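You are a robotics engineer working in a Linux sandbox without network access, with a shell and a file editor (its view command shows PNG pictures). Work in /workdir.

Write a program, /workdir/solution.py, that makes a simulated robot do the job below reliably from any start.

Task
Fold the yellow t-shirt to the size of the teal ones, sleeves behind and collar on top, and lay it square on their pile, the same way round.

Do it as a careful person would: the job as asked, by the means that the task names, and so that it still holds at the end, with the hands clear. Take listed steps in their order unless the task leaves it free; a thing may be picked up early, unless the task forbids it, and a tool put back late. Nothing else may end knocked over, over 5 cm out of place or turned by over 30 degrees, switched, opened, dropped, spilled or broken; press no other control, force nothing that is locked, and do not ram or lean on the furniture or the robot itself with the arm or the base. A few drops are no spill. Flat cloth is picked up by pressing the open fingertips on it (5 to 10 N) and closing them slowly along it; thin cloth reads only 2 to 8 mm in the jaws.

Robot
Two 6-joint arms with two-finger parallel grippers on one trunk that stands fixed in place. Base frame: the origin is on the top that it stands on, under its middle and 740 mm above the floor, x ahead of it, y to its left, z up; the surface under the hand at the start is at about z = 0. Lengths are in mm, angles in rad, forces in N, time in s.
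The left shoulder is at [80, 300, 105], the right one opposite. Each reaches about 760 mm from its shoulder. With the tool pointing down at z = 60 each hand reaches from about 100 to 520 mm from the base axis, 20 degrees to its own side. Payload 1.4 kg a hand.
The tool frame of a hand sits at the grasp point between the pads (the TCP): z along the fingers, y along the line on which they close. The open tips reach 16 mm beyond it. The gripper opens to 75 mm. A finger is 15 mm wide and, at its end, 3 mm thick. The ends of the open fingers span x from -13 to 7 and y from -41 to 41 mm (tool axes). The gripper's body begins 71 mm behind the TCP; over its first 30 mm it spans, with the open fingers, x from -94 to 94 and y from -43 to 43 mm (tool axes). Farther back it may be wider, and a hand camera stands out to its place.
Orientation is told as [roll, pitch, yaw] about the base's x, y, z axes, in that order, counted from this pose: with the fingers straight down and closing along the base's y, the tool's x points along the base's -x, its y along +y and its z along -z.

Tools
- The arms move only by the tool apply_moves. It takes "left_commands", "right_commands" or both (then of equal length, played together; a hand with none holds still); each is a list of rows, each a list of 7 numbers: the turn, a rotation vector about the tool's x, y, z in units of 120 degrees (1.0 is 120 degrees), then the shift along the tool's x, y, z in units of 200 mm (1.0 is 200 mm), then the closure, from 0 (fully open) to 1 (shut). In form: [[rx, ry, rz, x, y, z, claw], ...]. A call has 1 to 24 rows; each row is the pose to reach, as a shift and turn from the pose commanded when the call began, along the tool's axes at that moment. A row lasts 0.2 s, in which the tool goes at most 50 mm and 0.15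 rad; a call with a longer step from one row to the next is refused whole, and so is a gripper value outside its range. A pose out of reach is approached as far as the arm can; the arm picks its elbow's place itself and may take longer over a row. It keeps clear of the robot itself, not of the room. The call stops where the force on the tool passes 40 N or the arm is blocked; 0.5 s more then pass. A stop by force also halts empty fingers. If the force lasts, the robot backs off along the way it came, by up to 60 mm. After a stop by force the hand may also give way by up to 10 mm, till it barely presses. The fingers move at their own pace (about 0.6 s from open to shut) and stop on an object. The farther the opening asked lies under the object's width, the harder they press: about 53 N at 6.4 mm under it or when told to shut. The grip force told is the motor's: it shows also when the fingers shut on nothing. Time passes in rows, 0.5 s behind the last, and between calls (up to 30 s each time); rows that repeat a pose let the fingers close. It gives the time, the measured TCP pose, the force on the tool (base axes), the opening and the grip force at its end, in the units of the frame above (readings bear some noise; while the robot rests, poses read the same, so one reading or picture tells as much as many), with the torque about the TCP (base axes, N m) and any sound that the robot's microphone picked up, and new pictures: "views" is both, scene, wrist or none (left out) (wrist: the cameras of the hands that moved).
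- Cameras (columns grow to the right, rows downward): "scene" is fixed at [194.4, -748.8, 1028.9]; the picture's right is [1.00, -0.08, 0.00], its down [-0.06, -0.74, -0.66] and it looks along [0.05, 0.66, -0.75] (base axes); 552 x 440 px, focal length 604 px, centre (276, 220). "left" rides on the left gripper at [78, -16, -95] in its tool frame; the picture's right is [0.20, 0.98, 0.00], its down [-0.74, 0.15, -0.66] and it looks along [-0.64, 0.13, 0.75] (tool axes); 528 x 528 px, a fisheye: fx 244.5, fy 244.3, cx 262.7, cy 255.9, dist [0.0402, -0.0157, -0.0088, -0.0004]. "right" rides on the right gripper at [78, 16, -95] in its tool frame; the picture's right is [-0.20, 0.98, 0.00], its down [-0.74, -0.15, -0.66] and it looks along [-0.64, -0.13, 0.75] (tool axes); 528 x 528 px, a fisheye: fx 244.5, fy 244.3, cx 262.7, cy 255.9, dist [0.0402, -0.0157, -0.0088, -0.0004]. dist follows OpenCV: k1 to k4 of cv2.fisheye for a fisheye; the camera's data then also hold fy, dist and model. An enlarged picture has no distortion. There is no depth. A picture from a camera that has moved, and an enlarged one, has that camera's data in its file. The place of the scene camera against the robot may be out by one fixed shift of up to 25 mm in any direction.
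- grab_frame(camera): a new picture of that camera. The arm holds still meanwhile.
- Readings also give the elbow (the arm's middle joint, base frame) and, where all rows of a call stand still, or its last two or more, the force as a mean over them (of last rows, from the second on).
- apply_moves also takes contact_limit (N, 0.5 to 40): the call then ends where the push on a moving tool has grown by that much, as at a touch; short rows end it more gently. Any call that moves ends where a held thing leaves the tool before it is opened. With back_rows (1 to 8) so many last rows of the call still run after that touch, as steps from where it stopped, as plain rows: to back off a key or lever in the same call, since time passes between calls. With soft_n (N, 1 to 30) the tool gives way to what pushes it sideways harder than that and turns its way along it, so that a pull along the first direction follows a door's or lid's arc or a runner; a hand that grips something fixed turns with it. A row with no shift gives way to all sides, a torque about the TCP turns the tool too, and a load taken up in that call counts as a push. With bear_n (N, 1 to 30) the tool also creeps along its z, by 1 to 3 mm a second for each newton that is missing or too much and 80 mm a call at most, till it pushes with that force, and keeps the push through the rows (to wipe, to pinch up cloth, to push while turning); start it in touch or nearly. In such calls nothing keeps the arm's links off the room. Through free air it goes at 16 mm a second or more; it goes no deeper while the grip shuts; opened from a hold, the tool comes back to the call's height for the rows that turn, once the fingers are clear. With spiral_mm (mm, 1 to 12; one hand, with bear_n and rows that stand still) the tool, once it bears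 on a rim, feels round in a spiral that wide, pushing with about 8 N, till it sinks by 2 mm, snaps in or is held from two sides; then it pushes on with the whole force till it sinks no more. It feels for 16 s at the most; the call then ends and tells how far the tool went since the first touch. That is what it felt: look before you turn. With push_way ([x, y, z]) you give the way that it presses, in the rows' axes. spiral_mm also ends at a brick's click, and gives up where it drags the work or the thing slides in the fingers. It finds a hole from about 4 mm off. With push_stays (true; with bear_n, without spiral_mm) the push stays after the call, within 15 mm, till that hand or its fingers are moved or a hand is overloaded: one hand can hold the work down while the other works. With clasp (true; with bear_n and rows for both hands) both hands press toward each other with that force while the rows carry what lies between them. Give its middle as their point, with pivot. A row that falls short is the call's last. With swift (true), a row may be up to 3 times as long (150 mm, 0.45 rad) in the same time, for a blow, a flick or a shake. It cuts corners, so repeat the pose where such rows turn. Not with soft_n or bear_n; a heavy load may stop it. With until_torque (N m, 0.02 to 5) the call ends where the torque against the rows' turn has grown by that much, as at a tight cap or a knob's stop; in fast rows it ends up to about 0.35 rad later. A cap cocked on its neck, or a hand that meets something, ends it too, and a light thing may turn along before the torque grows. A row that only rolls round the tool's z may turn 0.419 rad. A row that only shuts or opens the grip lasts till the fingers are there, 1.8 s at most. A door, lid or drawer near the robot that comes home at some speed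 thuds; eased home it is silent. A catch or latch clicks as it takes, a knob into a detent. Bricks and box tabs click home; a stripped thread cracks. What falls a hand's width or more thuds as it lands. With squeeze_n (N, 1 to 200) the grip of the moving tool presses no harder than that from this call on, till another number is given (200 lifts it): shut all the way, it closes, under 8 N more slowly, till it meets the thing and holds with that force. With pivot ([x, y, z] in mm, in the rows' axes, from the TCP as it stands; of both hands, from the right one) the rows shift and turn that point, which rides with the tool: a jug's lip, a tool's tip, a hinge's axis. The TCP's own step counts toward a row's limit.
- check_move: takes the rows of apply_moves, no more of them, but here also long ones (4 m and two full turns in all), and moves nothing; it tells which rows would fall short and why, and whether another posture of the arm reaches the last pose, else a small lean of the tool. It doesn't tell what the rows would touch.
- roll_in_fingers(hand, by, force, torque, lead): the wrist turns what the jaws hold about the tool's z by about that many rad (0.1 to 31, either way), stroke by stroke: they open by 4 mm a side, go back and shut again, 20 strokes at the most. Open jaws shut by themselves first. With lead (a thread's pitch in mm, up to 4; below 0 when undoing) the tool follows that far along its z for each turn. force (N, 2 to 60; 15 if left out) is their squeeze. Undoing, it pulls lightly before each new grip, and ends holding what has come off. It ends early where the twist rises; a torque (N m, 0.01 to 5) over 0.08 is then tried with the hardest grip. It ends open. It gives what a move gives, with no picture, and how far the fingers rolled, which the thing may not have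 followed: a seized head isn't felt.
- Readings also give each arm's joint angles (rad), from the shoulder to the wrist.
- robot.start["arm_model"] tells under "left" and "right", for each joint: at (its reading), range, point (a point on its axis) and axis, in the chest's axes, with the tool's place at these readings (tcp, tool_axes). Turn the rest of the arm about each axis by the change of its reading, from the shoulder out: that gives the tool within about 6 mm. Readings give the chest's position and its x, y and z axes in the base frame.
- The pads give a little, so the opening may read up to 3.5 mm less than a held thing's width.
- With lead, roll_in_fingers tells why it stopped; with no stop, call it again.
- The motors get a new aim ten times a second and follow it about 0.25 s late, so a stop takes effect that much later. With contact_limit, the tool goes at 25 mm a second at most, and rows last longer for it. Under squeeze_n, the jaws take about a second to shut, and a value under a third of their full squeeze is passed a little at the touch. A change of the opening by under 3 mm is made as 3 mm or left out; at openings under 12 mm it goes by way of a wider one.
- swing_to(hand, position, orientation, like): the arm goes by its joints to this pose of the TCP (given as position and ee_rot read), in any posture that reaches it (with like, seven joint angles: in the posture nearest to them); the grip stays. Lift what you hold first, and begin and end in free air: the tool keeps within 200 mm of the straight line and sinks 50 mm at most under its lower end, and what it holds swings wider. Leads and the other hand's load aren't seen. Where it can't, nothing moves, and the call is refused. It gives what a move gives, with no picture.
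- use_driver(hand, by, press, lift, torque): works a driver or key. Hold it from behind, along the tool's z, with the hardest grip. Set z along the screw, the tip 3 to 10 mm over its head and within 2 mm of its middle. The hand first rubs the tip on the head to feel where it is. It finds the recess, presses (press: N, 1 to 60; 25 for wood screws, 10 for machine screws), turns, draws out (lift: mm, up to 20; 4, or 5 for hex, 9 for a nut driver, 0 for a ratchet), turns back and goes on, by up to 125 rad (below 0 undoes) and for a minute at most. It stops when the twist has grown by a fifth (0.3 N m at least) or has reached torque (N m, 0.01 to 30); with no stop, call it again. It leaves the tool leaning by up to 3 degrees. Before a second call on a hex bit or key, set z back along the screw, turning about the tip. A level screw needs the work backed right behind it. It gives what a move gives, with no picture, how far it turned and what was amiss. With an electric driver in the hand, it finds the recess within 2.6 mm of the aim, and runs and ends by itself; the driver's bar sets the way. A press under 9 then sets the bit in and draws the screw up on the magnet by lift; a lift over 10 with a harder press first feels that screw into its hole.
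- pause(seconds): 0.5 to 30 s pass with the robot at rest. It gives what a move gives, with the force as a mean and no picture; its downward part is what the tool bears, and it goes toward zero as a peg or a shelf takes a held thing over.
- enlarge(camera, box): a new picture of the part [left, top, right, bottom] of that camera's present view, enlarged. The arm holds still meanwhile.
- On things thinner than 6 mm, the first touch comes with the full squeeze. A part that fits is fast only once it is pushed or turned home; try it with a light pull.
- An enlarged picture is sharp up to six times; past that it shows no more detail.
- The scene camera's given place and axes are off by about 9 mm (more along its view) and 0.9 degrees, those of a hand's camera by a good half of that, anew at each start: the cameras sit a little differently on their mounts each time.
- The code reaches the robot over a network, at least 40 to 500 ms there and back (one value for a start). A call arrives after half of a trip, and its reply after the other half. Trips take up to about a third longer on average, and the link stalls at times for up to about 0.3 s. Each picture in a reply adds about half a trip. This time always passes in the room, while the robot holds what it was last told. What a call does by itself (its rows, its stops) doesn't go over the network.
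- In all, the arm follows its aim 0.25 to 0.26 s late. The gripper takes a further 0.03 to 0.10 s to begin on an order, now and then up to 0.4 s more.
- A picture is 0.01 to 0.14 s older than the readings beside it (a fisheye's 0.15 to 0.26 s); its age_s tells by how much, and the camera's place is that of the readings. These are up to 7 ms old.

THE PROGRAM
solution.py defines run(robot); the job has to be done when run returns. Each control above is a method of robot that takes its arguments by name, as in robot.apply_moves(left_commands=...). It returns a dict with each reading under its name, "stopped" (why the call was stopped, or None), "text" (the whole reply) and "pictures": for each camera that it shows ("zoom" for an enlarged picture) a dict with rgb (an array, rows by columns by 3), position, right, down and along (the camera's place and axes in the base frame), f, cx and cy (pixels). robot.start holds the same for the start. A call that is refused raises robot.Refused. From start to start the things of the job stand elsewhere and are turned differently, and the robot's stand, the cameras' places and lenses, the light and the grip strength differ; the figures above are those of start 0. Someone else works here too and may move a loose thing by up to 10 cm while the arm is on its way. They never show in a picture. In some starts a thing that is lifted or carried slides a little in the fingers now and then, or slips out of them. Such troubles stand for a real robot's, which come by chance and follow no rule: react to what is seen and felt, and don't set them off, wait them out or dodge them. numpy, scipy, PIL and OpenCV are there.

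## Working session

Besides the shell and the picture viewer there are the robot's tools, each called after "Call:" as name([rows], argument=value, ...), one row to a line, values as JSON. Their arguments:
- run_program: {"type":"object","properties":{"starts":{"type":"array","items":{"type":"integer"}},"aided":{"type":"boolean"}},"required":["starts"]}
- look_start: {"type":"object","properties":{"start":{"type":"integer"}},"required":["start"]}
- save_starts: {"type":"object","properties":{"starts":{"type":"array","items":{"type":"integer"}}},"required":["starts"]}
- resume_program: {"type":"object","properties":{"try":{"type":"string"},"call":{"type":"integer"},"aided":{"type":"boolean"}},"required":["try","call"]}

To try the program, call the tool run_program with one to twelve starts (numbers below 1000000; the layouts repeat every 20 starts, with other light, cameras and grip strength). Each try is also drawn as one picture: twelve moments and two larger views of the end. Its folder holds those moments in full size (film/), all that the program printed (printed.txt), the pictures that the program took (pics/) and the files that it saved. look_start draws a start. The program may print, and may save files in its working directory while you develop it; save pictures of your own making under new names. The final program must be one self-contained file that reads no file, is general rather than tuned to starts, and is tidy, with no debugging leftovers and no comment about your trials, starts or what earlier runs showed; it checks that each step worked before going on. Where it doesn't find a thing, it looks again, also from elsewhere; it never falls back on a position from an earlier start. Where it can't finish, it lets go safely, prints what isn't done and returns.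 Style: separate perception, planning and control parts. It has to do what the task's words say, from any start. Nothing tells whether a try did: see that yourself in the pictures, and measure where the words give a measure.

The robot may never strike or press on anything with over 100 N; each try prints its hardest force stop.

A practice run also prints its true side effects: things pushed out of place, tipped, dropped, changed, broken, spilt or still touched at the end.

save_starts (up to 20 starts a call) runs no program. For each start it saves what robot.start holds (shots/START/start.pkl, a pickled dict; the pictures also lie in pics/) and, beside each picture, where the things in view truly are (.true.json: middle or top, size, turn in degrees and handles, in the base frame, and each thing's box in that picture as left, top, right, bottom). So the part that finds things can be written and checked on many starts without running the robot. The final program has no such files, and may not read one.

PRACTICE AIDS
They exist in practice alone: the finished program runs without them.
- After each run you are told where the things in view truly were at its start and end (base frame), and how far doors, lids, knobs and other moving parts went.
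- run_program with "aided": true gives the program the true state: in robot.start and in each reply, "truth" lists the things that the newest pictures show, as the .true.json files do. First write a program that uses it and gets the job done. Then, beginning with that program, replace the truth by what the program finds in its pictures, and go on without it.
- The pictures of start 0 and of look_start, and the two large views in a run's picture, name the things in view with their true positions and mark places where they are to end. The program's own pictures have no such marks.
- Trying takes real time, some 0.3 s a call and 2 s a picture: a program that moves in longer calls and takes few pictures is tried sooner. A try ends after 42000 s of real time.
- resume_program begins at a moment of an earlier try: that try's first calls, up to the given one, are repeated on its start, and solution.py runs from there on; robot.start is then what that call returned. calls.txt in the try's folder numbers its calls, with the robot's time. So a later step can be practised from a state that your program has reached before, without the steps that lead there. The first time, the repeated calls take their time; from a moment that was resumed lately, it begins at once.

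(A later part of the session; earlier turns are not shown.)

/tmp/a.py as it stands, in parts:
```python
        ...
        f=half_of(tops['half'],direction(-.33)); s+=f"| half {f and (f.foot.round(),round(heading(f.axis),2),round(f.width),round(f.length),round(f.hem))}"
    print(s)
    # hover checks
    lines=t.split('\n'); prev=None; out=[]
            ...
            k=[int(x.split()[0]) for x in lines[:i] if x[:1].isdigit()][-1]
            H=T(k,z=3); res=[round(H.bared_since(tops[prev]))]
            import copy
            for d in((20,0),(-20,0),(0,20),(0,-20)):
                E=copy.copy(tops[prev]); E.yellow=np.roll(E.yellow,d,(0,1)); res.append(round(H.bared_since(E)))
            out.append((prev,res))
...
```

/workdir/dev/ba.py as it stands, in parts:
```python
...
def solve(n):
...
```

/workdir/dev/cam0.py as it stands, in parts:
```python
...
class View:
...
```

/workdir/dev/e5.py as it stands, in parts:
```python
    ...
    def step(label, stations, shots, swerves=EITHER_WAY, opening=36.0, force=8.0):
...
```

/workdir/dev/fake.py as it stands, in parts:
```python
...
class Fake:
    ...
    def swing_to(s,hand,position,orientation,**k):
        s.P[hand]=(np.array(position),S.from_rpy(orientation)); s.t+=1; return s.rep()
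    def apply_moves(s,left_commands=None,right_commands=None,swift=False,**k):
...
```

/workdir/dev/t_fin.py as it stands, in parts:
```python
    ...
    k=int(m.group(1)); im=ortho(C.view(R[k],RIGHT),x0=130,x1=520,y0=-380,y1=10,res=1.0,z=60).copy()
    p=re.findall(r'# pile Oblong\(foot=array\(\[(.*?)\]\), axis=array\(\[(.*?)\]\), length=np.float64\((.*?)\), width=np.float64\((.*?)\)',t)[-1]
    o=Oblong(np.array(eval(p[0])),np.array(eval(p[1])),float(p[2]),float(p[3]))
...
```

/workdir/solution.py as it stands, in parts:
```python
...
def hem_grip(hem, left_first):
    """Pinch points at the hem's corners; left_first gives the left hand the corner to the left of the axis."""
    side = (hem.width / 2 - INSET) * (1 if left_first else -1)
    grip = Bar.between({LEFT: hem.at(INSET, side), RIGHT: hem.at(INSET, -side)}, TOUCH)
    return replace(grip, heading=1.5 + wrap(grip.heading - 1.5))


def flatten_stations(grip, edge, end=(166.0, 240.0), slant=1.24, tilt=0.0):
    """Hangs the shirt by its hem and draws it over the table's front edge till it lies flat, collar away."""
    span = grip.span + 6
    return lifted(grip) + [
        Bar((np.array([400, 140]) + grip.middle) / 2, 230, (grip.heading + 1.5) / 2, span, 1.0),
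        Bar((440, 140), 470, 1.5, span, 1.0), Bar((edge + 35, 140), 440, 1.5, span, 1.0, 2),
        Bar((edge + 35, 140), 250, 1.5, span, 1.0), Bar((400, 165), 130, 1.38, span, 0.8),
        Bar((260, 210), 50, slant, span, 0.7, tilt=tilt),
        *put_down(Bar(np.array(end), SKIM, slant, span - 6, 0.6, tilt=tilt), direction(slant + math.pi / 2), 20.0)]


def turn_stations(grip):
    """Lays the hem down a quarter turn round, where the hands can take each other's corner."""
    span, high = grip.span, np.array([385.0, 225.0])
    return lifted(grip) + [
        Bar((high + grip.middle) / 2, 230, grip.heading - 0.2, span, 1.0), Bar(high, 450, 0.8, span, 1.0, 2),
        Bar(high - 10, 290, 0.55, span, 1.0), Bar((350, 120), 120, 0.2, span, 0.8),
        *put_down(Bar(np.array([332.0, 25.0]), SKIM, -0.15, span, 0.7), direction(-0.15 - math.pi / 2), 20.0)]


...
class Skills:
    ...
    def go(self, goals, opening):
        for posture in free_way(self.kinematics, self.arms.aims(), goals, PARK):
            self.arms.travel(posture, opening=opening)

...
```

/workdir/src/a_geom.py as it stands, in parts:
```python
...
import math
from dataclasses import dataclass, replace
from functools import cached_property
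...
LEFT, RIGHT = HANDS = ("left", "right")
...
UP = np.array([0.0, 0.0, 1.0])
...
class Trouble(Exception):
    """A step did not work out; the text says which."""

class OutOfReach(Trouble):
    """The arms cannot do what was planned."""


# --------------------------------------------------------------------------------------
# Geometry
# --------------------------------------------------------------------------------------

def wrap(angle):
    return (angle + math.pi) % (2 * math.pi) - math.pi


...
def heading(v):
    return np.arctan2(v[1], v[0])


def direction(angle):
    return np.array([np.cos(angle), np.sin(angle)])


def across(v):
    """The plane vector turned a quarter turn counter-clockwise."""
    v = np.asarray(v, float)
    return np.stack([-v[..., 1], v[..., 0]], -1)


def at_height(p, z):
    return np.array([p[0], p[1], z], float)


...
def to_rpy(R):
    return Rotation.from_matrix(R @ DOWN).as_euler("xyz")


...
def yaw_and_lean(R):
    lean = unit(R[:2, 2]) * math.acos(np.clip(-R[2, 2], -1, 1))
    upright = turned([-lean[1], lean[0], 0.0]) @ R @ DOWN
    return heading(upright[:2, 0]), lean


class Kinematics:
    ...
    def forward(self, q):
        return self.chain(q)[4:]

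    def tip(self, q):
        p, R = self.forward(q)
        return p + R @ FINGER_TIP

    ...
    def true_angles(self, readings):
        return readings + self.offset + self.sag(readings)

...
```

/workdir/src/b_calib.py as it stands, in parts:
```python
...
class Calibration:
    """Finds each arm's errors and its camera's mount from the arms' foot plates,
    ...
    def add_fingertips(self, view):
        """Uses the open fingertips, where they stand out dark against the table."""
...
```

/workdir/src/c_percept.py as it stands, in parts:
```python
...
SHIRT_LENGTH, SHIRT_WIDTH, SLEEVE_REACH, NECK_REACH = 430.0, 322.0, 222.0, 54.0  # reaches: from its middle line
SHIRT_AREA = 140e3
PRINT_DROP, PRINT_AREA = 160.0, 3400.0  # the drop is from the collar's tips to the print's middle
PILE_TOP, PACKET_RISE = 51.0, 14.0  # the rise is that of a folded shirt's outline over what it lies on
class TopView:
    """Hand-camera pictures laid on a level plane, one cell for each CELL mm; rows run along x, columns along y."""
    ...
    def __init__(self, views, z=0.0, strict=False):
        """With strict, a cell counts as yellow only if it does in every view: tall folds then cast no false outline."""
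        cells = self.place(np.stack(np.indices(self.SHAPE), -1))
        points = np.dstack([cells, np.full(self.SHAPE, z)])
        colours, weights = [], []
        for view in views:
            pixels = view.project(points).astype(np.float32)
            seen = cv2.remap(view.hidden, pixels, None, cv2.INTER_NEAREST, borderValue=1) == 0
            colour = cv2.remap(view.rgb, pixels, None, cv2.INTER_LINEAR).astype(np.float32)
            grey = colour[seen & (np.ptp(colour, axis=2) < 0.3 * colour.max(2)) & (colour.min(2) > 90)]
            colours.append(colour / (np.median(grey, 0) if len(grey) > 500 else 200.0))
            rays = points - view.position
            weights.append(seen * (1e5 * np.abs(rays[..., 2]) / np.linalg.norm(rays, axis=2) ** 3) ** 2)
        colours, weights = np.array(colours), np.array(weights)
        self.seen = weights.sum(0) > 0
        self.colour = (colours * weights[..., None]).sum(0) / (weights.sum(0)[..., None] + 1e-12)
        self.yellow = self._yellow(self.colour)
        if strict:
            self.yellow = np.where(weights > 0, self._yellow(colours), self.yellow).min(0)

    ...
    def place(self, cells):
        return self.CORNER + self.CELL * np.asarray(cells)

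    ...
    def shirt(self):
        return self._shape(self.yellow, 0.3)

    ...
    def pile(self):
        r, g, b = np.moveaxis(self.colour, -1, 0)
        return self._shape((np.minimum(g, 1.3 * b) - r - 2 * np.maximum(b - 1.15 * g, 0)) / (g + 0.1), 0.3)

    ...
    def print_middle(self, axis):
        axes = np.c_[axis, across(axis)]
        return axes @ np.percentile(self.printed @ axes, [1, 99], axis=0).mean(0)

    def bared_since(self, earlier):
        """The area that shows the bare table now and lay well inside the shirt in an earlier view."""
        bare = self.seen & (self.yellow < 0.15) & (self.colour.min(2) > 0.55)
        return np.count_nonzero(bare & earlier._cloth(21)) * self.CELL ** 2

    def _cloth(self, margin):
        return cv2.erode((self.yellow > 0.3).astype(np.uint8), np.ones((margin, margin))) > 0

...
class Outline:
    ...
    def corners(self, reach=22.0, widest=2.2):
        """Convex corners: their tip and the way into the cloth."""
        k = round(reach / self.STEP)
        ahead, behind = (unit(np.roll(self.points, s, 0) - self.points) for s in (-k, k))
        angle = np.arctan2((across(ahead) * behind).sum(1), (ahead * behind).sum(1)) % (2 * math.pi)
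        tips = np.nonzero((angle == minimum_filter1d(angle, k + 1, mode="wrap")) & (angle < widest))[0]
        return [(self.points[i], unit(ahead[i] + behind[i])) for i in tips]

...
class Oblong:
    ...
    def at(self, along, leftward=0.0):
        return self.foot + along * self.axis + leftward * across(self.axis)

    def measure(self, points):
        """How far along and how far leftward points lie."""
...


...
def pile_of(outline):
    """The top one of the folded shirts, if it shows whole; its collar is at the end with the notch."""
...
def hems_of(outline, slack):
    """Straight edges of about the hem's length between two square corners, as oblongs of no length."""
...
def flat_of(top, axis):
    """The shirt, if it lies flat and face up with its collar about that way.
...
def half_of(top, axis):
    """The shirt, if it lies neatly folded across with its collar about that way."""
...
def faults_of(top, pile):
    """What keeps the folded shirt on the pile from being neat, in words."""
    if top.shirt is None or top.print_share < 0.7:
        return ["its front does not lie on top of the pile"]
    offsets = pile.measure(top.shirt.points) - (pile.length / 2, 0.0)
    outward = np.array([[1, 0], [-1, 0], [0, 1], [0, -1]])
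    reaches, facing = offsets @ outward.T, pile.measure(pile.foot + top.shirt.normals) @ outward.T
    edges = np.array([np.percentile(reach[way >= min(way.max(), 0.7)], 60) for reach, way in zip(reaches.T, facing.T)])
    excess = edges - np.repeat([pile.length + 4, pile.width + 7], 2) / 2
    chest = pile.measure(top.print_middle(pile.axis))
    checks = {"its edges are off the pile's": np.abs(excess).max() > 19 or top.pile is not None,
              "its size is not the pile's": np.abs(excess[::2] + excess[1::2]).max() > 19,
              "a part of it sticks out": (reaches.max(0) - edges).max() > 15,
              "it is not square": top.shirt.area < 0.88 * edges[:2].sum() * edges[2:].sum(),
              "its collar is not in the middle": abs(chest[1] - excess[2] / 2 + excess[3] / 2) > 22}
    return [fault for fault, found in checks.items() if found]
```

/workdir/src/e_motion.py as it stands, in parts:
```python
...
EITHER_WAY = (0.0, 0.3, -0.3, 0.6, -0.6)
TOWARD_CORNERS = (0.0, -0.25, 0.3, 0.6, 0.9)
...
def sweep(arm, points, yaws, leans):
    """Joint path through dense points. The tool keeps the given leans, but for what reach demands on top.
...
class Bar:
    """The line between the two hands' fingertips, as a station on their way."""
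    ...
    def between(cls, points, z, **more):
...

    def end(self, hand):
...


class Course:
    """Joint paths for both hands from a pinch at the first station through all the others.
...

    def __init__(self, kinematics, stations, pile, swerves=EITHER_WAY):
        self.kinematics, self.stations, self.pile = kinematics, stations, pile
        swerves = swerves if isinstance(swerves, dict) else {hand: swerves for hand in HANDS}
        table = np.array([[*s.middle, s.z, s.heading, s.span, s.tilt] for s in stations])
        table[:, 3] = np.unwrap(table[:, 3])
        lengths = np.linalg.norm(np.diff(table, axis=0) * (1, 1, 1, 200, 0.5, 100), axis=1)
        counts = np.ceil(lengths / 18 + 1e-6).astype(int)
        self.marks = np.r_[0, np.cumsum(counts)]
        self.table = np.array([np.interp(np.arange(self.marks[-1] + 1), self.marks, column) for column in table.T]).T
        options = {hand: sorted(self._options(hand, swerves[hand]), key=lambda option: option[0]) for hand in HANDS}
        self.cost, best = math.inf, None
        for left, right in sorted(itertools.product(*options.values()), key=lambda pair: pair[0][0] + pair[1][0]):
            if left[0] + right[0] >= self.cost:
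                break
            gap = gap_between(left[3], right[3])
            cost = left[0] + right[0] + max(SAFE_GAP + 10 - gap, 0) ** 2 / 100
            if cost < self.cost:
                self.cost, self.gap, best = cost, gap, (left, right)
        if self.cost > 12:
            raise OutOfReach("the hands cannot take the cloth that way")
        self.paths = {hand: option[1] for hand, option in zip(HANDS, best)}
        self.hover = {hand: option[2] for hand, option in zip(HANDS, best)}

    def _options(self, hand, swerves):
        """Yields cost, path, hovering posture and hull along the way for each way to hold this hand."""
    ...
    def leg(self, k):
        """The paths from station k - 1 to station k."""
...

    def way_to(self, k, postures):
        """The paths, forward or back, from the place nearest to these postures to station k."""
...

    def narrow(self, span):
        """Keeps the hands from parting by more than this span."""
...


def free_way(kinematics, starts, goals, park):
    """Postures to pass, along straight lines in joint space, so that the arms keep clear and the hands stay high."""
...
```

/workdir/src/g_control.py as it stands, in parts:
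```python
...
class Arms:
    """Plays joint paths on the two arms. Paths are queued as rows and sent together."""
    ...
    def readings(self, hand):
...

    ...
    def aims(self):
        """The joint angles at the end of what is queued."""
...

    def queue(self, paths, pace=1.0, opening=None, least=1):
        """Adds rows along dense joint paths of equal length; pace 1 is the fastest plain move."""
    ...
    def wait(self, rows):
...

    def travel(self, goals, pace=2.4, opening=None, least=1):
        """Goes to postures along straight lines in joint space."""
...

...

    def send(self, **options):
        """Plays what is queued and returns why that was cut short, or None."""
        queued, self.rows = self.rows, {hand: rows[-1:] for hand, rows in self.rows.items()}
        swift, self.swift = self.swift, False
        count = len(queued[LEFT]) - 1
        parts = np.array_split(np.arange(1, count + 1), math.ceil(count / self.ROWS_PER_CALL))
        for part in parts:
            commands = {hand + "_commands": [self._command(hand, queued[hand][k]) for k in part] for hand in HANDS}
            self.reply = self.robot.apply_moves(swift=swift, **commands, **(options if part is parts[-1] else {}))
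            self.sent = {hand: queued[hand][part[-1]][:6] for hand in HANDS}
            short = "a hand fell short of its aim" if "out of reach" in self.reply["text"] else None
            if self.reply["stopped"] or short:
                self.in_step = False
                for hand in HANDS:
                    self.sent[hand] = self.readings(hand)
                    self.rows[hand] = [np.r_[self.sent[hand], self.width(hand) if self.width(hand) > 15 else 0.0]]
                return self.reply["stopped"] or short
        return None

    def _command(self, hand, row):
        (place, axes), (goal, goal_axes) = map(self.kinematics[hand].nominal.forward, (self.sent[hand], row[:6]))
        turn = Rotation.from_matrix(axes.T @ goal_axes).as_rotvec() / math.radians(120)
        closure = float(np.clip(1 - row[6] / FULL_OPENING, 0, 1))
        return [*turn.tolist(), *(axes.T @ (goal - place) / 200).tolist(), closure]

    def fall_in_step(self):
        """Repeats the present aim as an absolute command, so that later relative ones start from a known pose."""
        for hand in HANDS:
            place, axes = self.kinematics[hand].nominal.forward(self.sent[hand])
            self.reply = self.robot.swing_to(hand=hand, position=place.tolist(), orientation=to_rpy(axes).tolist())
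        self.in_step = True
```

View /tmp/v.png

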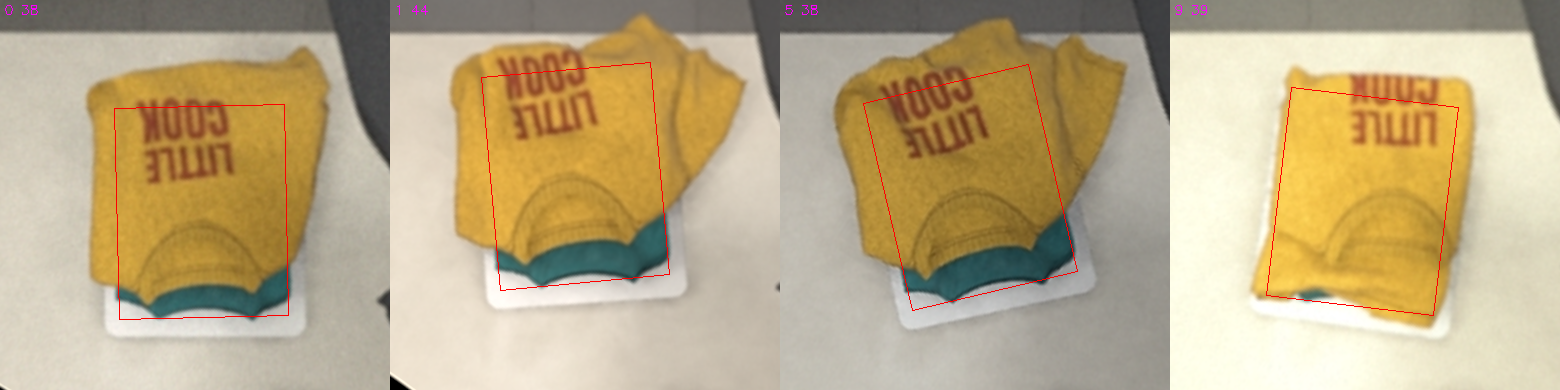

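```bash
cd /workdir; python3 - <<'E'
p='src/c_percept.py'; s=open(p).read()
s=s.replace('''    chest = pile.measure(top.print_middle(pile.axis))
''','''    collar = pile.measure(top.print_middle(pile.axis)) + (PRINT_DROP - pile.length / 2, 0.0)
''').replace('''"its collar is not in the middle": abs(chest[1] - excess[2] / 2 + excess[3] / 2) > 22}''','''"its collar is out of place": max(abs(collar[0] - edges[0]), abs(collar[1] - edges[2:] @ (0.5, -0.5))) > 24}''')
s=s.replace('''    def bared_since(self, earlier):
        """The area that shows the bare table now and lay well inside the shirt in an earlier view."""
        bare = self.seen & (self.yellow < 0.15) & (self.colour.min(2) > 0.55)
        return np.count_nonzero(bare & earlier._cloth(21)) * self.CELL ** 2
''','''    def change_since(self, earlier, spots):
        """The area that has turned from shirt to table since an earlier view, or near the spots the other way."""
        bare = self.seen & (self.yellow < 0.15) & (self.colour.min(2) > 0.55)
        clear = cv2.dilate(earlier._cloth(1).astype(np.uint8), np.ones((29, 29))) == 0
        covered = self.place(np.argwhere(self._cloth(3) & clear & earlier.seen))
        near = np.linalg.norm(covered[:, None] - spots, axis=2).min(1) < 55
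        return (np.count_nonzero(bare & earlier._cloth(21)) + np.count_nonzero(near)) * self.CELL ** 2
''')
open(p,'w').write(s)
E
cat > src/f_plan.py <<'E'
# --------------------------------------------------------------------------------------
# Planning: the moves of the fold, as stations of the bar between the hands
# --------------------------------------------------------------------------------------

SPREAD, TURN, FLATTEN, HALVE, STACK = "spread", "turn", "flatten", "halve", "stack"
TOUCH, SKIM = 2.0, 7.0  # heights of the fingertips when pinching and when letting go
SLANT = 1.24  # the bar's heading where the flat shirt fits between the arms' feet, the pile and the table's edge
STACK_OPENING, STACK_ROWS, STACK_FORCE, STACK_INSETS, STACK_SKEW = 60.0, 3, 8.0, (8.0, 10.0), 0.0
STACK_TILT, STACK_DRAG, STACK_STROKE, STACK_SLACK, FOLD_AT = 0.3, 50.0, 45.0, 4.0, 216.0


@dataclass
class Move:
    """Pinching the shirt with both hands at the first station, and laying it down at the last but one.

    The way to the last station is a stroke with opened fingers, which smooths the pinched pleats."""
    kind: str
    stations: list
    axis: np.ndarray  # the way to the collar afterwards
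    swerves: tuple = (EITHER_WAY, EITHER_WAY)
    opening: float = 36.0
    closing_rows: int = 4
    force: float = 8.0


def lifted(grip):
    return [grip, replace(grip, z=grip.z + 28, pace=0.5)]


def put_down(last, onward, stroke):
    return [replace(last, rest=1), replace(last, middle=last.middle + stroke * onward, pace=0.3)]


def draw_out(span, edge):
    """Hangs the shirt by its upper part, then draws it over the table's front edge, which leaves the hem there."""
    return [Bar((420, 170), 360, 1.5, min(span, 380), 1.0, 1), Bar((470, 170), 360, 1.5, span, 1.0, 2),
            Bar((edge + 20, 170), 330, 1.5, span, 1.0), Bar((edge + 20, 170), 210, 1.5, span, 1.0),
            Bar((400, 180), 100, 1.5, span, 0.7), Bar((240, 195), 35, 1.47, span, 0.7),
            *put_down(Bar(np.array([175.0, 200.0]), 12, 1.45, span - 15, 0.7), direction(math.pi), 1.0)]


def spread(points, edge):
    """Spreads the shirt by two far corners; on a loose heap these are the cuffs."""
    grip = Bar.between(dict(zip(HANDS, points)), TOUCH)
    aloft = Bar(grip.middle + (40, 0), 200, 0.8 * grip.heading + 0.3, max(grip.span, 280), 1.0)
    return Move(SPREAD, [*lifted(grip), aloft, *draw_out(2 * SLEEVE_REACH + 21, edge)], direction(math.pi))


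def unfold(top, axis, floor, edge):
    """Spreads a badly folded shirt again by its shoulders, which are found from the print."""
    chest, reach = top.print_middle(axis) + (PRINT_DROP - 50) * axis, 80.0
    if floor == 0:
        chest, reach = chest - 15 * axis, 115.0
    grip = Bar(chest, floor + TOUCH + 2, heading(across(axis)) % math.pi, 2 * reach)
    aloft = Bar((chest + (400, 140)) / 2, 330, grip.heading, grip.span, 0.8)
    return Move(SPREAD, [*lifted(grip), replace(grip, z=250.0), aloft, *draw_out(grip.span + 10, edge)], direction(math.pi))


def hem_grip(hem, left_first, edge):
    """Pinch points at the hem's corners; left_first gives the left hand the corner to the left of the axis."""
    side = (hem.width / 2 - 12) * (1 if left_first else -1)
    points = np.minimum([hem.at(12, side), hem.at(12, -side)], (edge - 15, math.inf))
    grip = Bar.between(dict(zip(HANDS, points)), TOUCH)
    return replace(grip, heading=1.5 + wrap(grip.heading - 1.5))


def turn(grip):
    """Lays the hem down a quarter turn round, where the hands can take each other's corner."""
    span, high, last = grip.span, np.array([385.0, 225.0]), -0.15
    stations = [*lifted(grip), Bar((high + grip.middle) / 2, 230, grip.heading - 0.2, span, 1.0),
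                Bar(high, 450, 0.8, span, 1.0, 2), Bar(high - 10, 290, 0.55, span, 1.0),
                Bar((350, 120), 120, 0.2, span, 0.8),
                *put_down(Bar(np.array([332.0, 25.0]), SKIM, last, span, 0.7), direction(last - math.pi / 2), 20.0)]
    return Move(TURN, stations, direction(last + math.pi / 2), (TOWARD_CORNERS, TOWARD_CORNERS))


def flatten(grip, edge):
    """Hangs the shirt by its hem and draws it over the table's front edge till it lies flat, collar away."""
    span, axis = grip.span + 6, direction(SLANT - math.pi / 2)
    stations = [*lifted(grip), Bar((grip.middle + (400, 140)) / 2, 230, (grip.heading + 1.5) / 2, span, 1.0),
                Bar((440, 140), 470, 1.5, span, 1.0), Bar((edge + 35, 140), 440, 1.5, span, 1.0, 2),
                Bar((edge + 35, 140), 250, 1.5, span, 1.0), Bar((400, 165), 130, 1.38, span, 0.8),
                Bar((260, 210), 50, SLANT, span, 0.7),
                *put_down(Bar(np.array([166.0, 240.0]), SKIM, SLANT, grip.span, 0.6), -axis, 20.0)]
    return Move(FLATTEN, stations, axis, (TOWARD_CORNERS, TOWARD_CORNERS), closing_rows=6)


def halve(shirt, edge):
    """Lifts the shirt at the waist, so that the hem's half falls behind, and draws both halves flat, collar up."""
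    side, axis = shirt.width / 2 - 8, direction(SLANT - math.pi / 2)
    grip = Bar.between({LEFT: shirt.at(FOLD_AT, side), RIGHT: shirt.at(FOLD_AT, -side)}, TOUCH)
    span = grip.span + 4
    stations = [*lifted(grip), replace(grip, middle=grip.middle + (50, 0), z=200, span=span),
                Bar((edge + 25, 150), 250, 1.45, span, 0.8, 2), Bar((edge + 25, 150), 130, 1.45, span, 0.7),
                Bar((400, 180), 60, 1.33, span, 0.7), Bar((300, 205), 30, SLANT, span, 0.6),
                *put_down(Bar(np.array([230.0, 225.0]), SKIM + 2, SLANT, grip.span, 0.6), -axis, 30.0)]
    return Move(HALVE, stations, axis)


def stack(half, pile):
    """Hangs the halved shirt from its right side's fold line, so that this side and its sleeve fall behind.

    Then lays the left side on the pile going one way, and the middle over it coming back.
    The left hand holds the fold; the right one has a finger on each half, where the hem shows beside the shoulder."""
    width, bite = pile.width + 7, 16.0  # the bite is how far the folded edge ends up beyond the fingers
    ends = STACK_INSETS[0], min(half.hem, half.length) - STACK_INSETS[1]
    grip = Bar.between({LEFT: half.at(ends[0], -width / 2 + STACK_SKEW), RIGHT: half.at(ends[1], -width / 2)}, TOUCH + 2)
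    grip.heading %= 2 * math.pi
    span, along = grip.span - STACK_SLACK, (pile.length - max(half.hem, half.length)) / 2 + np.mean(ends)
    hang, upright = width / 2 + SLEEVE_REACH + 2, width - bite + 2

    def over(leftward, height, pace, rest=0, tilt=0.0):
        return Bar(pile.at(along, leftward), PILE_TOP + height, heading(-pile.axis), span, pace, rest, tilt)

    stations = [*lifted(grip), Bar(grip.middle + (30, 20), 170, grip.heading - 0.2, span),
                Bar((330, 110), hang + 10, 1.9, span, 1.0, 1), Bar((330, 40), hang + PILE_TOP, 0.8, span, 1.0),
                over(width / 2 - (hang - upright) - STACK_DRAG, hang, 0.8, 3), over(width / 2, upright, 0.5, 1),
                over(0.0, upright / 2 + 5, 0.5, tilt=STACK_TILT / 2),
                *put_down(over(bite - width / 2, SKIM + 8, 0.5, tilt=STACK_TILT), -across(pile.axis), STACK_STROKE)]
    return Move(STACK, stations, pile.axis, ((0.0, 0.3, -0.3), (0.0, -0.2)), STACK_OPENING, STACK_ROWS, STACK_FORCE)


def moves_for(top, last, pile, edge):
    """Yields the moves that fit what is seen after the last move, those that get furthest first."""
    kind, axis = (last.kind, last.axis) if last else (None, direction(math.pi))
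    if kind == FLATTEN and (flat := flat_of(top, axis)):
        yield halve(flat, edge)
    if kind == HALVE and (half := half_of(top, axis)):
        yield stack(half, pile)
    if kind in (HALVE, STACK):
        if top.print_share > 0.4:
            yield unfold(top, axis, PILE_TOP + PACKET_RISE if kind == STACK else 0.0, edge)
    elif top.shirt.area > (0.75 if kind == FLATTEN else 0.45) * SHIRT_AREA:
        face_up = kind == TURN or top.print_share > 0.45
        hems = hems_of(top.shirt, 30.0) + hems_of(top.shirt, 50.0)
        for hem in sorted(hems, key=lambda hem: hem.axis @ axis < 0.7)[:1]:
            for grip, move in ((hem_grip(hem, face_up, edge), lambda grip: flatten(grip, edge)),
                               (hem_grip(hem, not face_up, edge), turn)):
                if abs(grip.heading - 1.5) < 2.1:
                    yield move(grip)
    points = [tip + 16 * inward for tip, inward in top.shirt.corners() if tip[0] < edge - 10]
    for pair in sorted(itertools.combinations(points, 2), key=lambda pair: -math.dist(*pair))[:6]:
        yield spread(sorted(pair, key=lambda point: -point[1]), edge)


E
python3 - <<'E'
p='/workdir/src/e_motion.py'; s=open(p).read()
s=s.replace('''    def __init__(self, kinematics, stations, pile, swerves=EITHER_WAY):
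        self.kinematics, self.stations, self.pile = kinematics, stations, pile
        swerves = swerves if isinstance(swerves, dict) else {hand: swerves for hand in HANDS}
''','''    def __init__(self, kinematics, stations, pile, swerves):
        self.kinematics, self.stations, self.pile = kinematics, stations, pile
''').replace('''options = {hand: sorted(self._options(hand, swerves[hand]), key=lambda option: option[0]) for hand in HANDS}''','''options = [list(self._options(hand, choice)) for hand, choice in zip(HANDS, swerves)]''').replace('itertools.product(*options.values())','itertools.product(*options)')
open(p,'w').write(s)

p='/workdir/src/g_control.py'; s=open(p).read()
a=s.index('    def send(self'); b=s.index('    def _command')
s=s[:a]+'''    def send(self, views=None):
        """Plays what is queued; raises Trouble where that is cut short."""
        queued, self.rows = self.rows, {hand: rows[-1:] for hand, rows in self.rows.items()}
        swift, self.swift = self.swift, False
        count = len(queued[LEFT]) - 1
        for part in np.array_split(np.arange(1, count + 1), math.ceil(count / self.ROWS_PER_CALL)):
            call = {hand + "_commands": [self._command(hand, queued[hand][k]) for k in part] for hand in HANDS}
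            if views and part[-1] == count:
                call["views"] = views
            try:
                self.reply = self.robot.apply_moves(swift=swift, **call)
            except self.robot.Refused as refusal:
                self._lose_step(f"a move was refused: {refusal}")
            self.sent = {hand: queued[hand][part[-1]][:6] for hand in HANDS}
            if self.reply["stopped"]:
                self._lose_step(self.reply["stopped"])
            if "out of reach" in self.reply["text"]:
                self.in_step = False
                if max(np.linalg.norm(arm.tip(self.readings(hand)) - arm.tip(self.sent[hand]))
                       for hand, arm in self.kinematics.items()) > 50:
                    self._lose_step("a hand fell short of its aim")

    def _lose_step(self, why):
        """Drops the rest of the path, so that the next one starts from where the arms are."""
        self.in_step = False
        for hand in HANDS:
            self.sent[hand] = self.readings(hand)
            self.rows[hand] = [np.r_[self.sent[hand], self.width(hand) if self.width(hand) > 15 else 0.0]]
        raise Trouble(why)

'''+s[b:]
s=s.replace('''            self.reply = self.robot.swing_to(hand=hand, position=place.tolist(), orientation=to_rpy(axes).tolist())
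        self.in_step = True
''','''            try:
                self.reply = self.robot.swing_to(hand=hand, position=place.tolist(), orientation=to_rpy(axes).tolist())
            except self.robot.Refused:
                return
        self.in_step = True
''')
open(p,'w').write(s)
E
cat > src/h_skills.py <<'E'
PARK = np.array([-0.6, -0.3, 1.3, 1.4, 1.57, 0.0])
OWN_SIDE_VIEWS = np.array([[-0.2, -0.25, 1.95, 1.32, 1.11, 0.83], [-0.08, -0.08, 0.71, 1.44, 1.12, 1.94]])
CROSS_VIEWS = np.array([[1.17, -0.26, 2.11, 1.24, 2.22, -1.47], [1.0, 0.19, 1.5, 0.54, 1.16, -0.72],
                        [0.98, 0.17, 1.37, 1.31, 1.28, 1.48], [0.87, 0.21, 0.65, 1.2, 1.46, 1.93]])
SHIRT_VIEW = {LEFT: np.array([-0.25, -0.08, 0.71, 1.44, 1.12, 1.94]), RIGHT: CROSS_VIEWS[-1]}
PILE_VIEW = {LEFT: SHIRT_VIEW[LEFT], RIGHT: OWN_SIDE_VIEWS[-1]}
OTHER_VIEW = {LEFT: SHIRT_VIEW[RIGHT], RIGHT: SHIRT_VIEW[LEFT]}


class Skills:
    """Looking, pinching, carrying and letting go."""

    HELD = 1.0  # the least opening of shut jaws with cloth in them
    FREE_PLACE = np.array([300.0, 200.0])

    def __init__(self, robot):
        self.arms = Arms(robot)
        self.kinematics = self.arms.kinematics
        self.calibration = None

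    def calibrate(self):
        """Takes the calibration's pictures and returns the share of them that agree with its solution."""
        arms, self.calibration = self.arms, Calibration(self.kinematics)
        for hand, arm in self.kinematics.items():
            self.calibration.add_fingertips(View(arms.robot.start, hand, arm))
        postures = [{hand: view for hand in HANDS} for view in OWN_SIDE_VIEWS]
        for hand, other in (HANDS, HANDS[::-1]):
            postures += [{hand: view, other: PARK} for view in CROSS_VIEWS]
        wide, others = [], []
        for posture in postures:
            arms.travel({hand: self.kinematics[hand].true_angles(q) for hand, q in posture.items()}, opening=0.0)
            arms.wait(3)
            arms.send(views="wrist")
            for hand, q in posture.items():
                if q is not PARK:
                    (wide if q[2] < 1.0 else others).append(View(arms.reply, hand, self.kinematics[hand]))
        arms.fall_in_step()
        return self.calibration.solve(wide, others)

    def _go(self, goals, opening):
        for posture in free_way(self.kinematics, self.arms.aims(), goals, PARK):
            self.arms.travel(posture, opening=opening)

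    def _views(self, rows):
        self.arms.wait(rows)
        self.arms.send(views="wrist")
        return [self.calibration.view(self.arms.reply, hand) for hand in HANDS]

    def look(self, posture):
        """The left and the right camera's view from this posture."""
        self._go({hand: self.kinematics[hand].true_angles(q) for hand, q in posture.items()}, 0.0)
        views = self._views(3)
        if not self.arms.in_step:
            self.arms.fall_in_step()
        return views

    def hover(self, course, opening):
        """Brings the open hands down to just over the pinch points, and returns the views from there."""
        high = {}
        for hand, arm in self.kinematics.items():
            yaw, lean = yaw_and_lean(arm.forward(course.hover[hand])[1])
            points = arm.tip(course.hover[hand]) + np.linspace(0, 90, 6)[:, None] * UP
            high[hand] = sweep(arm, points, np.full(6, yaw), np.tile(lean, (6, 1)))[0][-1]
        self._go(high, opening)
        self.arms.travel(course.hover, pace=1.2)
        return self._views(2)

    def pinch(self, course, force, rows):
        """Presses the open fingertips on the cloth, by aiming as far under it as the arms give, and closes them."""
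        arms = self.arms
        touch = {hand: path[0] for hand, path in course.paths.items()}
        give = {hand: self.kinematics[hand].give(q, -force * UP) for hand, q in touch.items()}
        arms.travel({hand: 0.72 * touch[hand] + 0.28 * course.hover[hand] for hand in HANDS}, pace=0.5)
        arms.travel(touch, pace=0.16)
        for depth, pace in (0.3, 0.16), (1.0, 0.35):
            arms.travel({hand: touch[hand] + depth * give[hand] for hand in HANDS}, pace=pace)
        arms.wait(2)
        arms.travel({hand: touch[hand] + 0.8 * give[hand] for hand in HANDS}, pace=1, opening=0.0, least=rows)
        arms.wait(2)
        arms.send()
        arms.travel(touch, pace=1)
        self._check_hold("caught no cloth")

    def _check_hold(self, fault):
        for hand in HANDS:
            if self.arms.width(hand) < self.HELD:
                raise Trouble(f"the {hand} hand {fault}")

    def carry(self, course):
        """Follows the course to where the cloth is laid down, and checks the hold wherever it rests."""
        arms = self.arms
        for k, station in enumerate(course.stations[1:-1], 1):
            arms.queue(course.leg(k), station.pace)
            if station.rest:
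                arms.wait(station.rest)
                arms.send()
                self._check_hold("lost the cloth")
                span = math.dist(*map(arms.tip, HANDS))
                if span < station.span - 40:
                    course.narrow(span + 10)

    def lay_off(self, course):
        """Lets go, and strokes the pinched pleats flat along the course's last leg."""
        arms, last = self.arms, len(course.stations) - 1
        arms.travel(arms.aims(), pace=1, opening=28.0)
        arms.wait(1)
        arms.queue(course.leg(last), course.stations[last].pace)
        self._rise()

    def break_off(self, course):
        """Goes along the course to where the cloth first hangs free, and sets it down on the free part of the table."""
        arms = self.arms
        hanging = next(k for k, station in enumerate(course.stations) if station.rest)
        station = course.stations[hanging]
        arms.queue(course.way_to(hanging, arms.aims()), 0.8)
        for shift in at_height(self.FREE_PLACE - station.middle, 0.0), (40 - station.z) * UP:
            arms.shift({hand: shift for hand in HANDS}, pace=0.8)
        arms.send()

    def let_go(self):
        self.arms.travel(self.arms.aims(), pace=1, opening=36.0)
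        self.arms.wait(1)
        self._rise()
        self.arms.send()

    def _rise(self):
        self.arms.shift({hand: 30 * UP for hand in HANDS}, pace=0.4)
        self.arms.shift({hand: 90 * UP for hand in HANDS}, pace=1)


E
cat > src/i_job.py <<'E'
# --------------------------------------------------------------------------------------
# The job
# --------------------------------------------------------------------------------------

class Job:
    """Looks, makes the move that fits what it sees, and looks again, till the shirt lies neatly on the pile."""

    ROUNDS = 18
    ROUNDS_TO_REFOLD = 6

    def __init__(self, robot):
        self.skills = Skills(robot)
        self.last = None  # the move that left the shirt as it lies, if that is known
        self.pile = None
        self.changes = 0  # how often in a row the shirt seemed to have been moved

    def do(self):
        """Returns what is not done, in words."""
        if not any(self.skills.calibrate() > 0.6 for _ in range(3)):
            return "nothing is folded: the cameras could not be calibrated"
        for rounds_left in range(self.ROUNDS, 0, -1):
            try:
                if self.last and self.last.kind == STACK:
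                    top = TopView(self.skills.look(PILE_VIEW)[1:], PILE_TOP + PACKET_RISE)
                    faults = faults_of(top, self.pile)
                    if not faults or rounds_left <= self.ROUNDS_TO_REFOLD:
                        return faults and "the shirt is on the pile, but " + " and ".join(faults)
                    print("Folding again:", " and ".join(faults))
                    if top.shirt is None:
                        self.last = None
                        continue
                else:
                    if self.last is None or self.last.kind == HALVE:
                        self.find_pile()
                    top = self.find_shirt()
                self.make(*self.plan(top), top)
            except Hopeless:
                raise
            except Trouble as trouble:
                print("Trouble:", trouble)
                self.skills.let_go()
        return "the shirt could not be folded neatly in the moves allowed"

    def find_pile(self):
        for posture in PILE_VIEW, OTHER_VIEW, SHIRT_VIEW:
            for view in reversed(self.skills.look(posture)):
                if pile := pile_of(TopView([view], PILE_TOP - 3).pile):
                    self.pile = pile
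                    return
        if self.pile is None:
            raise Hopeless("the pile is not to be seen")

    def find_shirt(self):
        for posture in SHIRT_VIEW, PILE_VIEW, OTHER_VIEW:
            views = self.skills.look(posture)
            top = TopView(views, 3.0) if self.last else TopView(views, 0.0, strict=True)
            if top.shirt:
                return top
        raise Hopeless("the shirt is not to be seen")

    def plan(self, top):
        for move in moves_for(top, self.last, self.pile, self.skills.calibration.table_edge[0]):
            with suppress(OutOfReach):
                return move, Course(self.skills.kinematics, move.stations, self.pile, move.swerves)
        raise Hopeless("the hands cannot take the shirt as it lies")

    def make(self, move, course, top):
        skills, grip = self.skills, move.stations[0]
        now = TopView(skills.hover(course, move.opening), top.z)
        if self.changes < 2 and now.change_since(top, [grip.end(hand) for hand in HANDS]) > 200:
            self.changes += 1
            raise Trouble("the shirt has been moved")
        self.changes = 0
        skills.pinch(course, move.force, move.closing_rows)
        self.last = None
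        try:
            skills.carry(course)
        except Trouble:
            skills.break_off(course)
            raise
        skills.lay_off(course)
        self.last = move


def run(robot):
    job = Job(robot)
    try:
        undone = job.do()
    except Trouble as trouble:
        undone = f"the shirt is not folded on the pile: {trouble}"
        with suppress(Trouble):
            job.skills.let_go()
    print(f"Not done: {undone}." if undone else "Done: the shirt lies folded on the pile.")
E
python3 - <<'E'
p='/workdir/src/a_geom.py'; s=open(p).read()
s=s.replace("from dataclasses import","from contextlib import suppress\nfrom dataclasses import").replace('''class OutOfReach(Trouble):
    """The arms cannot do what was planned."""
''','''class OutOfReach(Trouble):
    """The arms cannot do what was planned."""


class Hopeless(Trouble):
    """Trying again would not help."""
''')
open(p,'w').write(s)
p='/workdir/src/c_percept.py'; s=open(p).read()
s=s.replace('''        cells = self.place(np.stack(np.indices(self.SHAPE), -1))
''','''        self.z, cells = z, self.place(np.stack(np.indices(self.SHAPE), -1))
''')
open(p,'w').write(s)
p='/tmp/a.py'; s=open(p).read()
s=s.replace("H=T(k,z=3); res=[round(H.bared_since(tops[prev]))]","""H=T(k,z=tops[prev].z); mm=[re.search(r'# step.*? l \\[(.*?)\\].*? r \\[(.*?)\\]',x) for x in lines[:i]]; P=[np.array(list(map(float,g.split()))) for g in [x for x in mm if x][-1].groups()]; res=[round(H.change_since(tops[prev],P))]""").replace("H.bared_since(E)","H.change_since(E,P)").replace("    print(s)\n","")
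open(p,'w').write(s)
E
python3 /tmp/a.py 2>&1 | sed 's/np.float64//g; s/array//g'
```

```text
     [('heap', [0, 556, 194, 500, 590]), ('spread', [0, 1226, 886, 2221, 1829]), ('flatten', [0, 0, 1836, 1305, 4507]), ('half', [0, 1424, 596, 47, 598])]
     ["its edges are off the pile's", "its size is not the pile's"]
     [('heap', [151, 187, 1042, 317, 1042]), ('spread', [0, 2952, 974, 655, 2477]), ('turn', [20, 1190, 524, 371, 1060]), ('flatten', [0, 853, 4228, 1764, 5227]), ('half', [0, 673, 1289, 0, 648])]
     ["its edges are off the pile's", "its size is not the pile's", 'a part of it sticks out', 'its collar is out of place']
     [('heap', [0, 511, 704, 50, 1166]), ('spread', [0, 1264, 1028, 1377, 2646]), ('flatten', [0, 1109, 2012, 945, 4151])]
     [('heap', [223, 122, 1060, 290, 983]), ('spread', [0, 1816, 4014, 1107, 1960]), ('turn', [7, 1058, 144, 263, 486]), ('flatten', [0, 0, 1971, 1289, 5148]), ('half', [0, 3481, 1163, 9, 729])]
     ["its edges are off the pile's"]
     [('heap', [236, 182, 740, 371, 1028])]
     [('heap', [0, 502, 756, 72, 369]), ('spread', [0, 1584, 2462, 1971, 2344]), ('flatten', [0, 2, 2194, 1638, 4030]), ('half', [0, 585, 965, 328, 632])]
     ["its edges are off the pile's", "its size is not the pile's"]
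     [('heap', [180, 261, 1186, 198, 1008]), ('spread', [0, 709, 2450, 778, 3708]), ('flatten', [16, 2, 2257, 1240, 5704]), ('half', [0, 2527, 488, 0, 830])]
     ["its edges are off the pile's"]
     [('heap', [2, 513, 794, 110, 544]), ('spread', [0, 1863, 4084, 1332, 1654]), ('flatten', [0, 108, 3359, 1366, 1602]), ('half', [0, 2720, 1030, 0, 819])]
     ['a part of it sticks out', 'its collar is out of place']
     [('heap', [274, 718, 938, 313, 1098]), ('spread', [0, 1246, 1188, 1418, 2482]), ('flatten', [0, 513, 1001, 1348, 4835]), ('half', [0, 2950, 927, 0, 432])]
     ["its edges are off the pile's", "its size is not the pile's"]
     [('heap', [140, 770, 693, 225, 716]), ('spread', [0, 2194, 1908, 459, 1778]), ('flatten', [0, 1836, 2099, 742, 2194]), ('half', [0, 2059, 1170, 0, 1217])]
     ['its collar is out of place']
     [('heap', [52, 668, 612, 94, 556]), ('spread', [0, 1674, 2106, 950, 2502]), ('flatten', [0, 1046, 1660, 810, 2239])]
     [('heap', [0, 868, 511, 4, 477]), ('spread', [0, 1816, 3787, 1087, 1863]), ('flatten', [0, 430, 515, 1213, 3564])]
```

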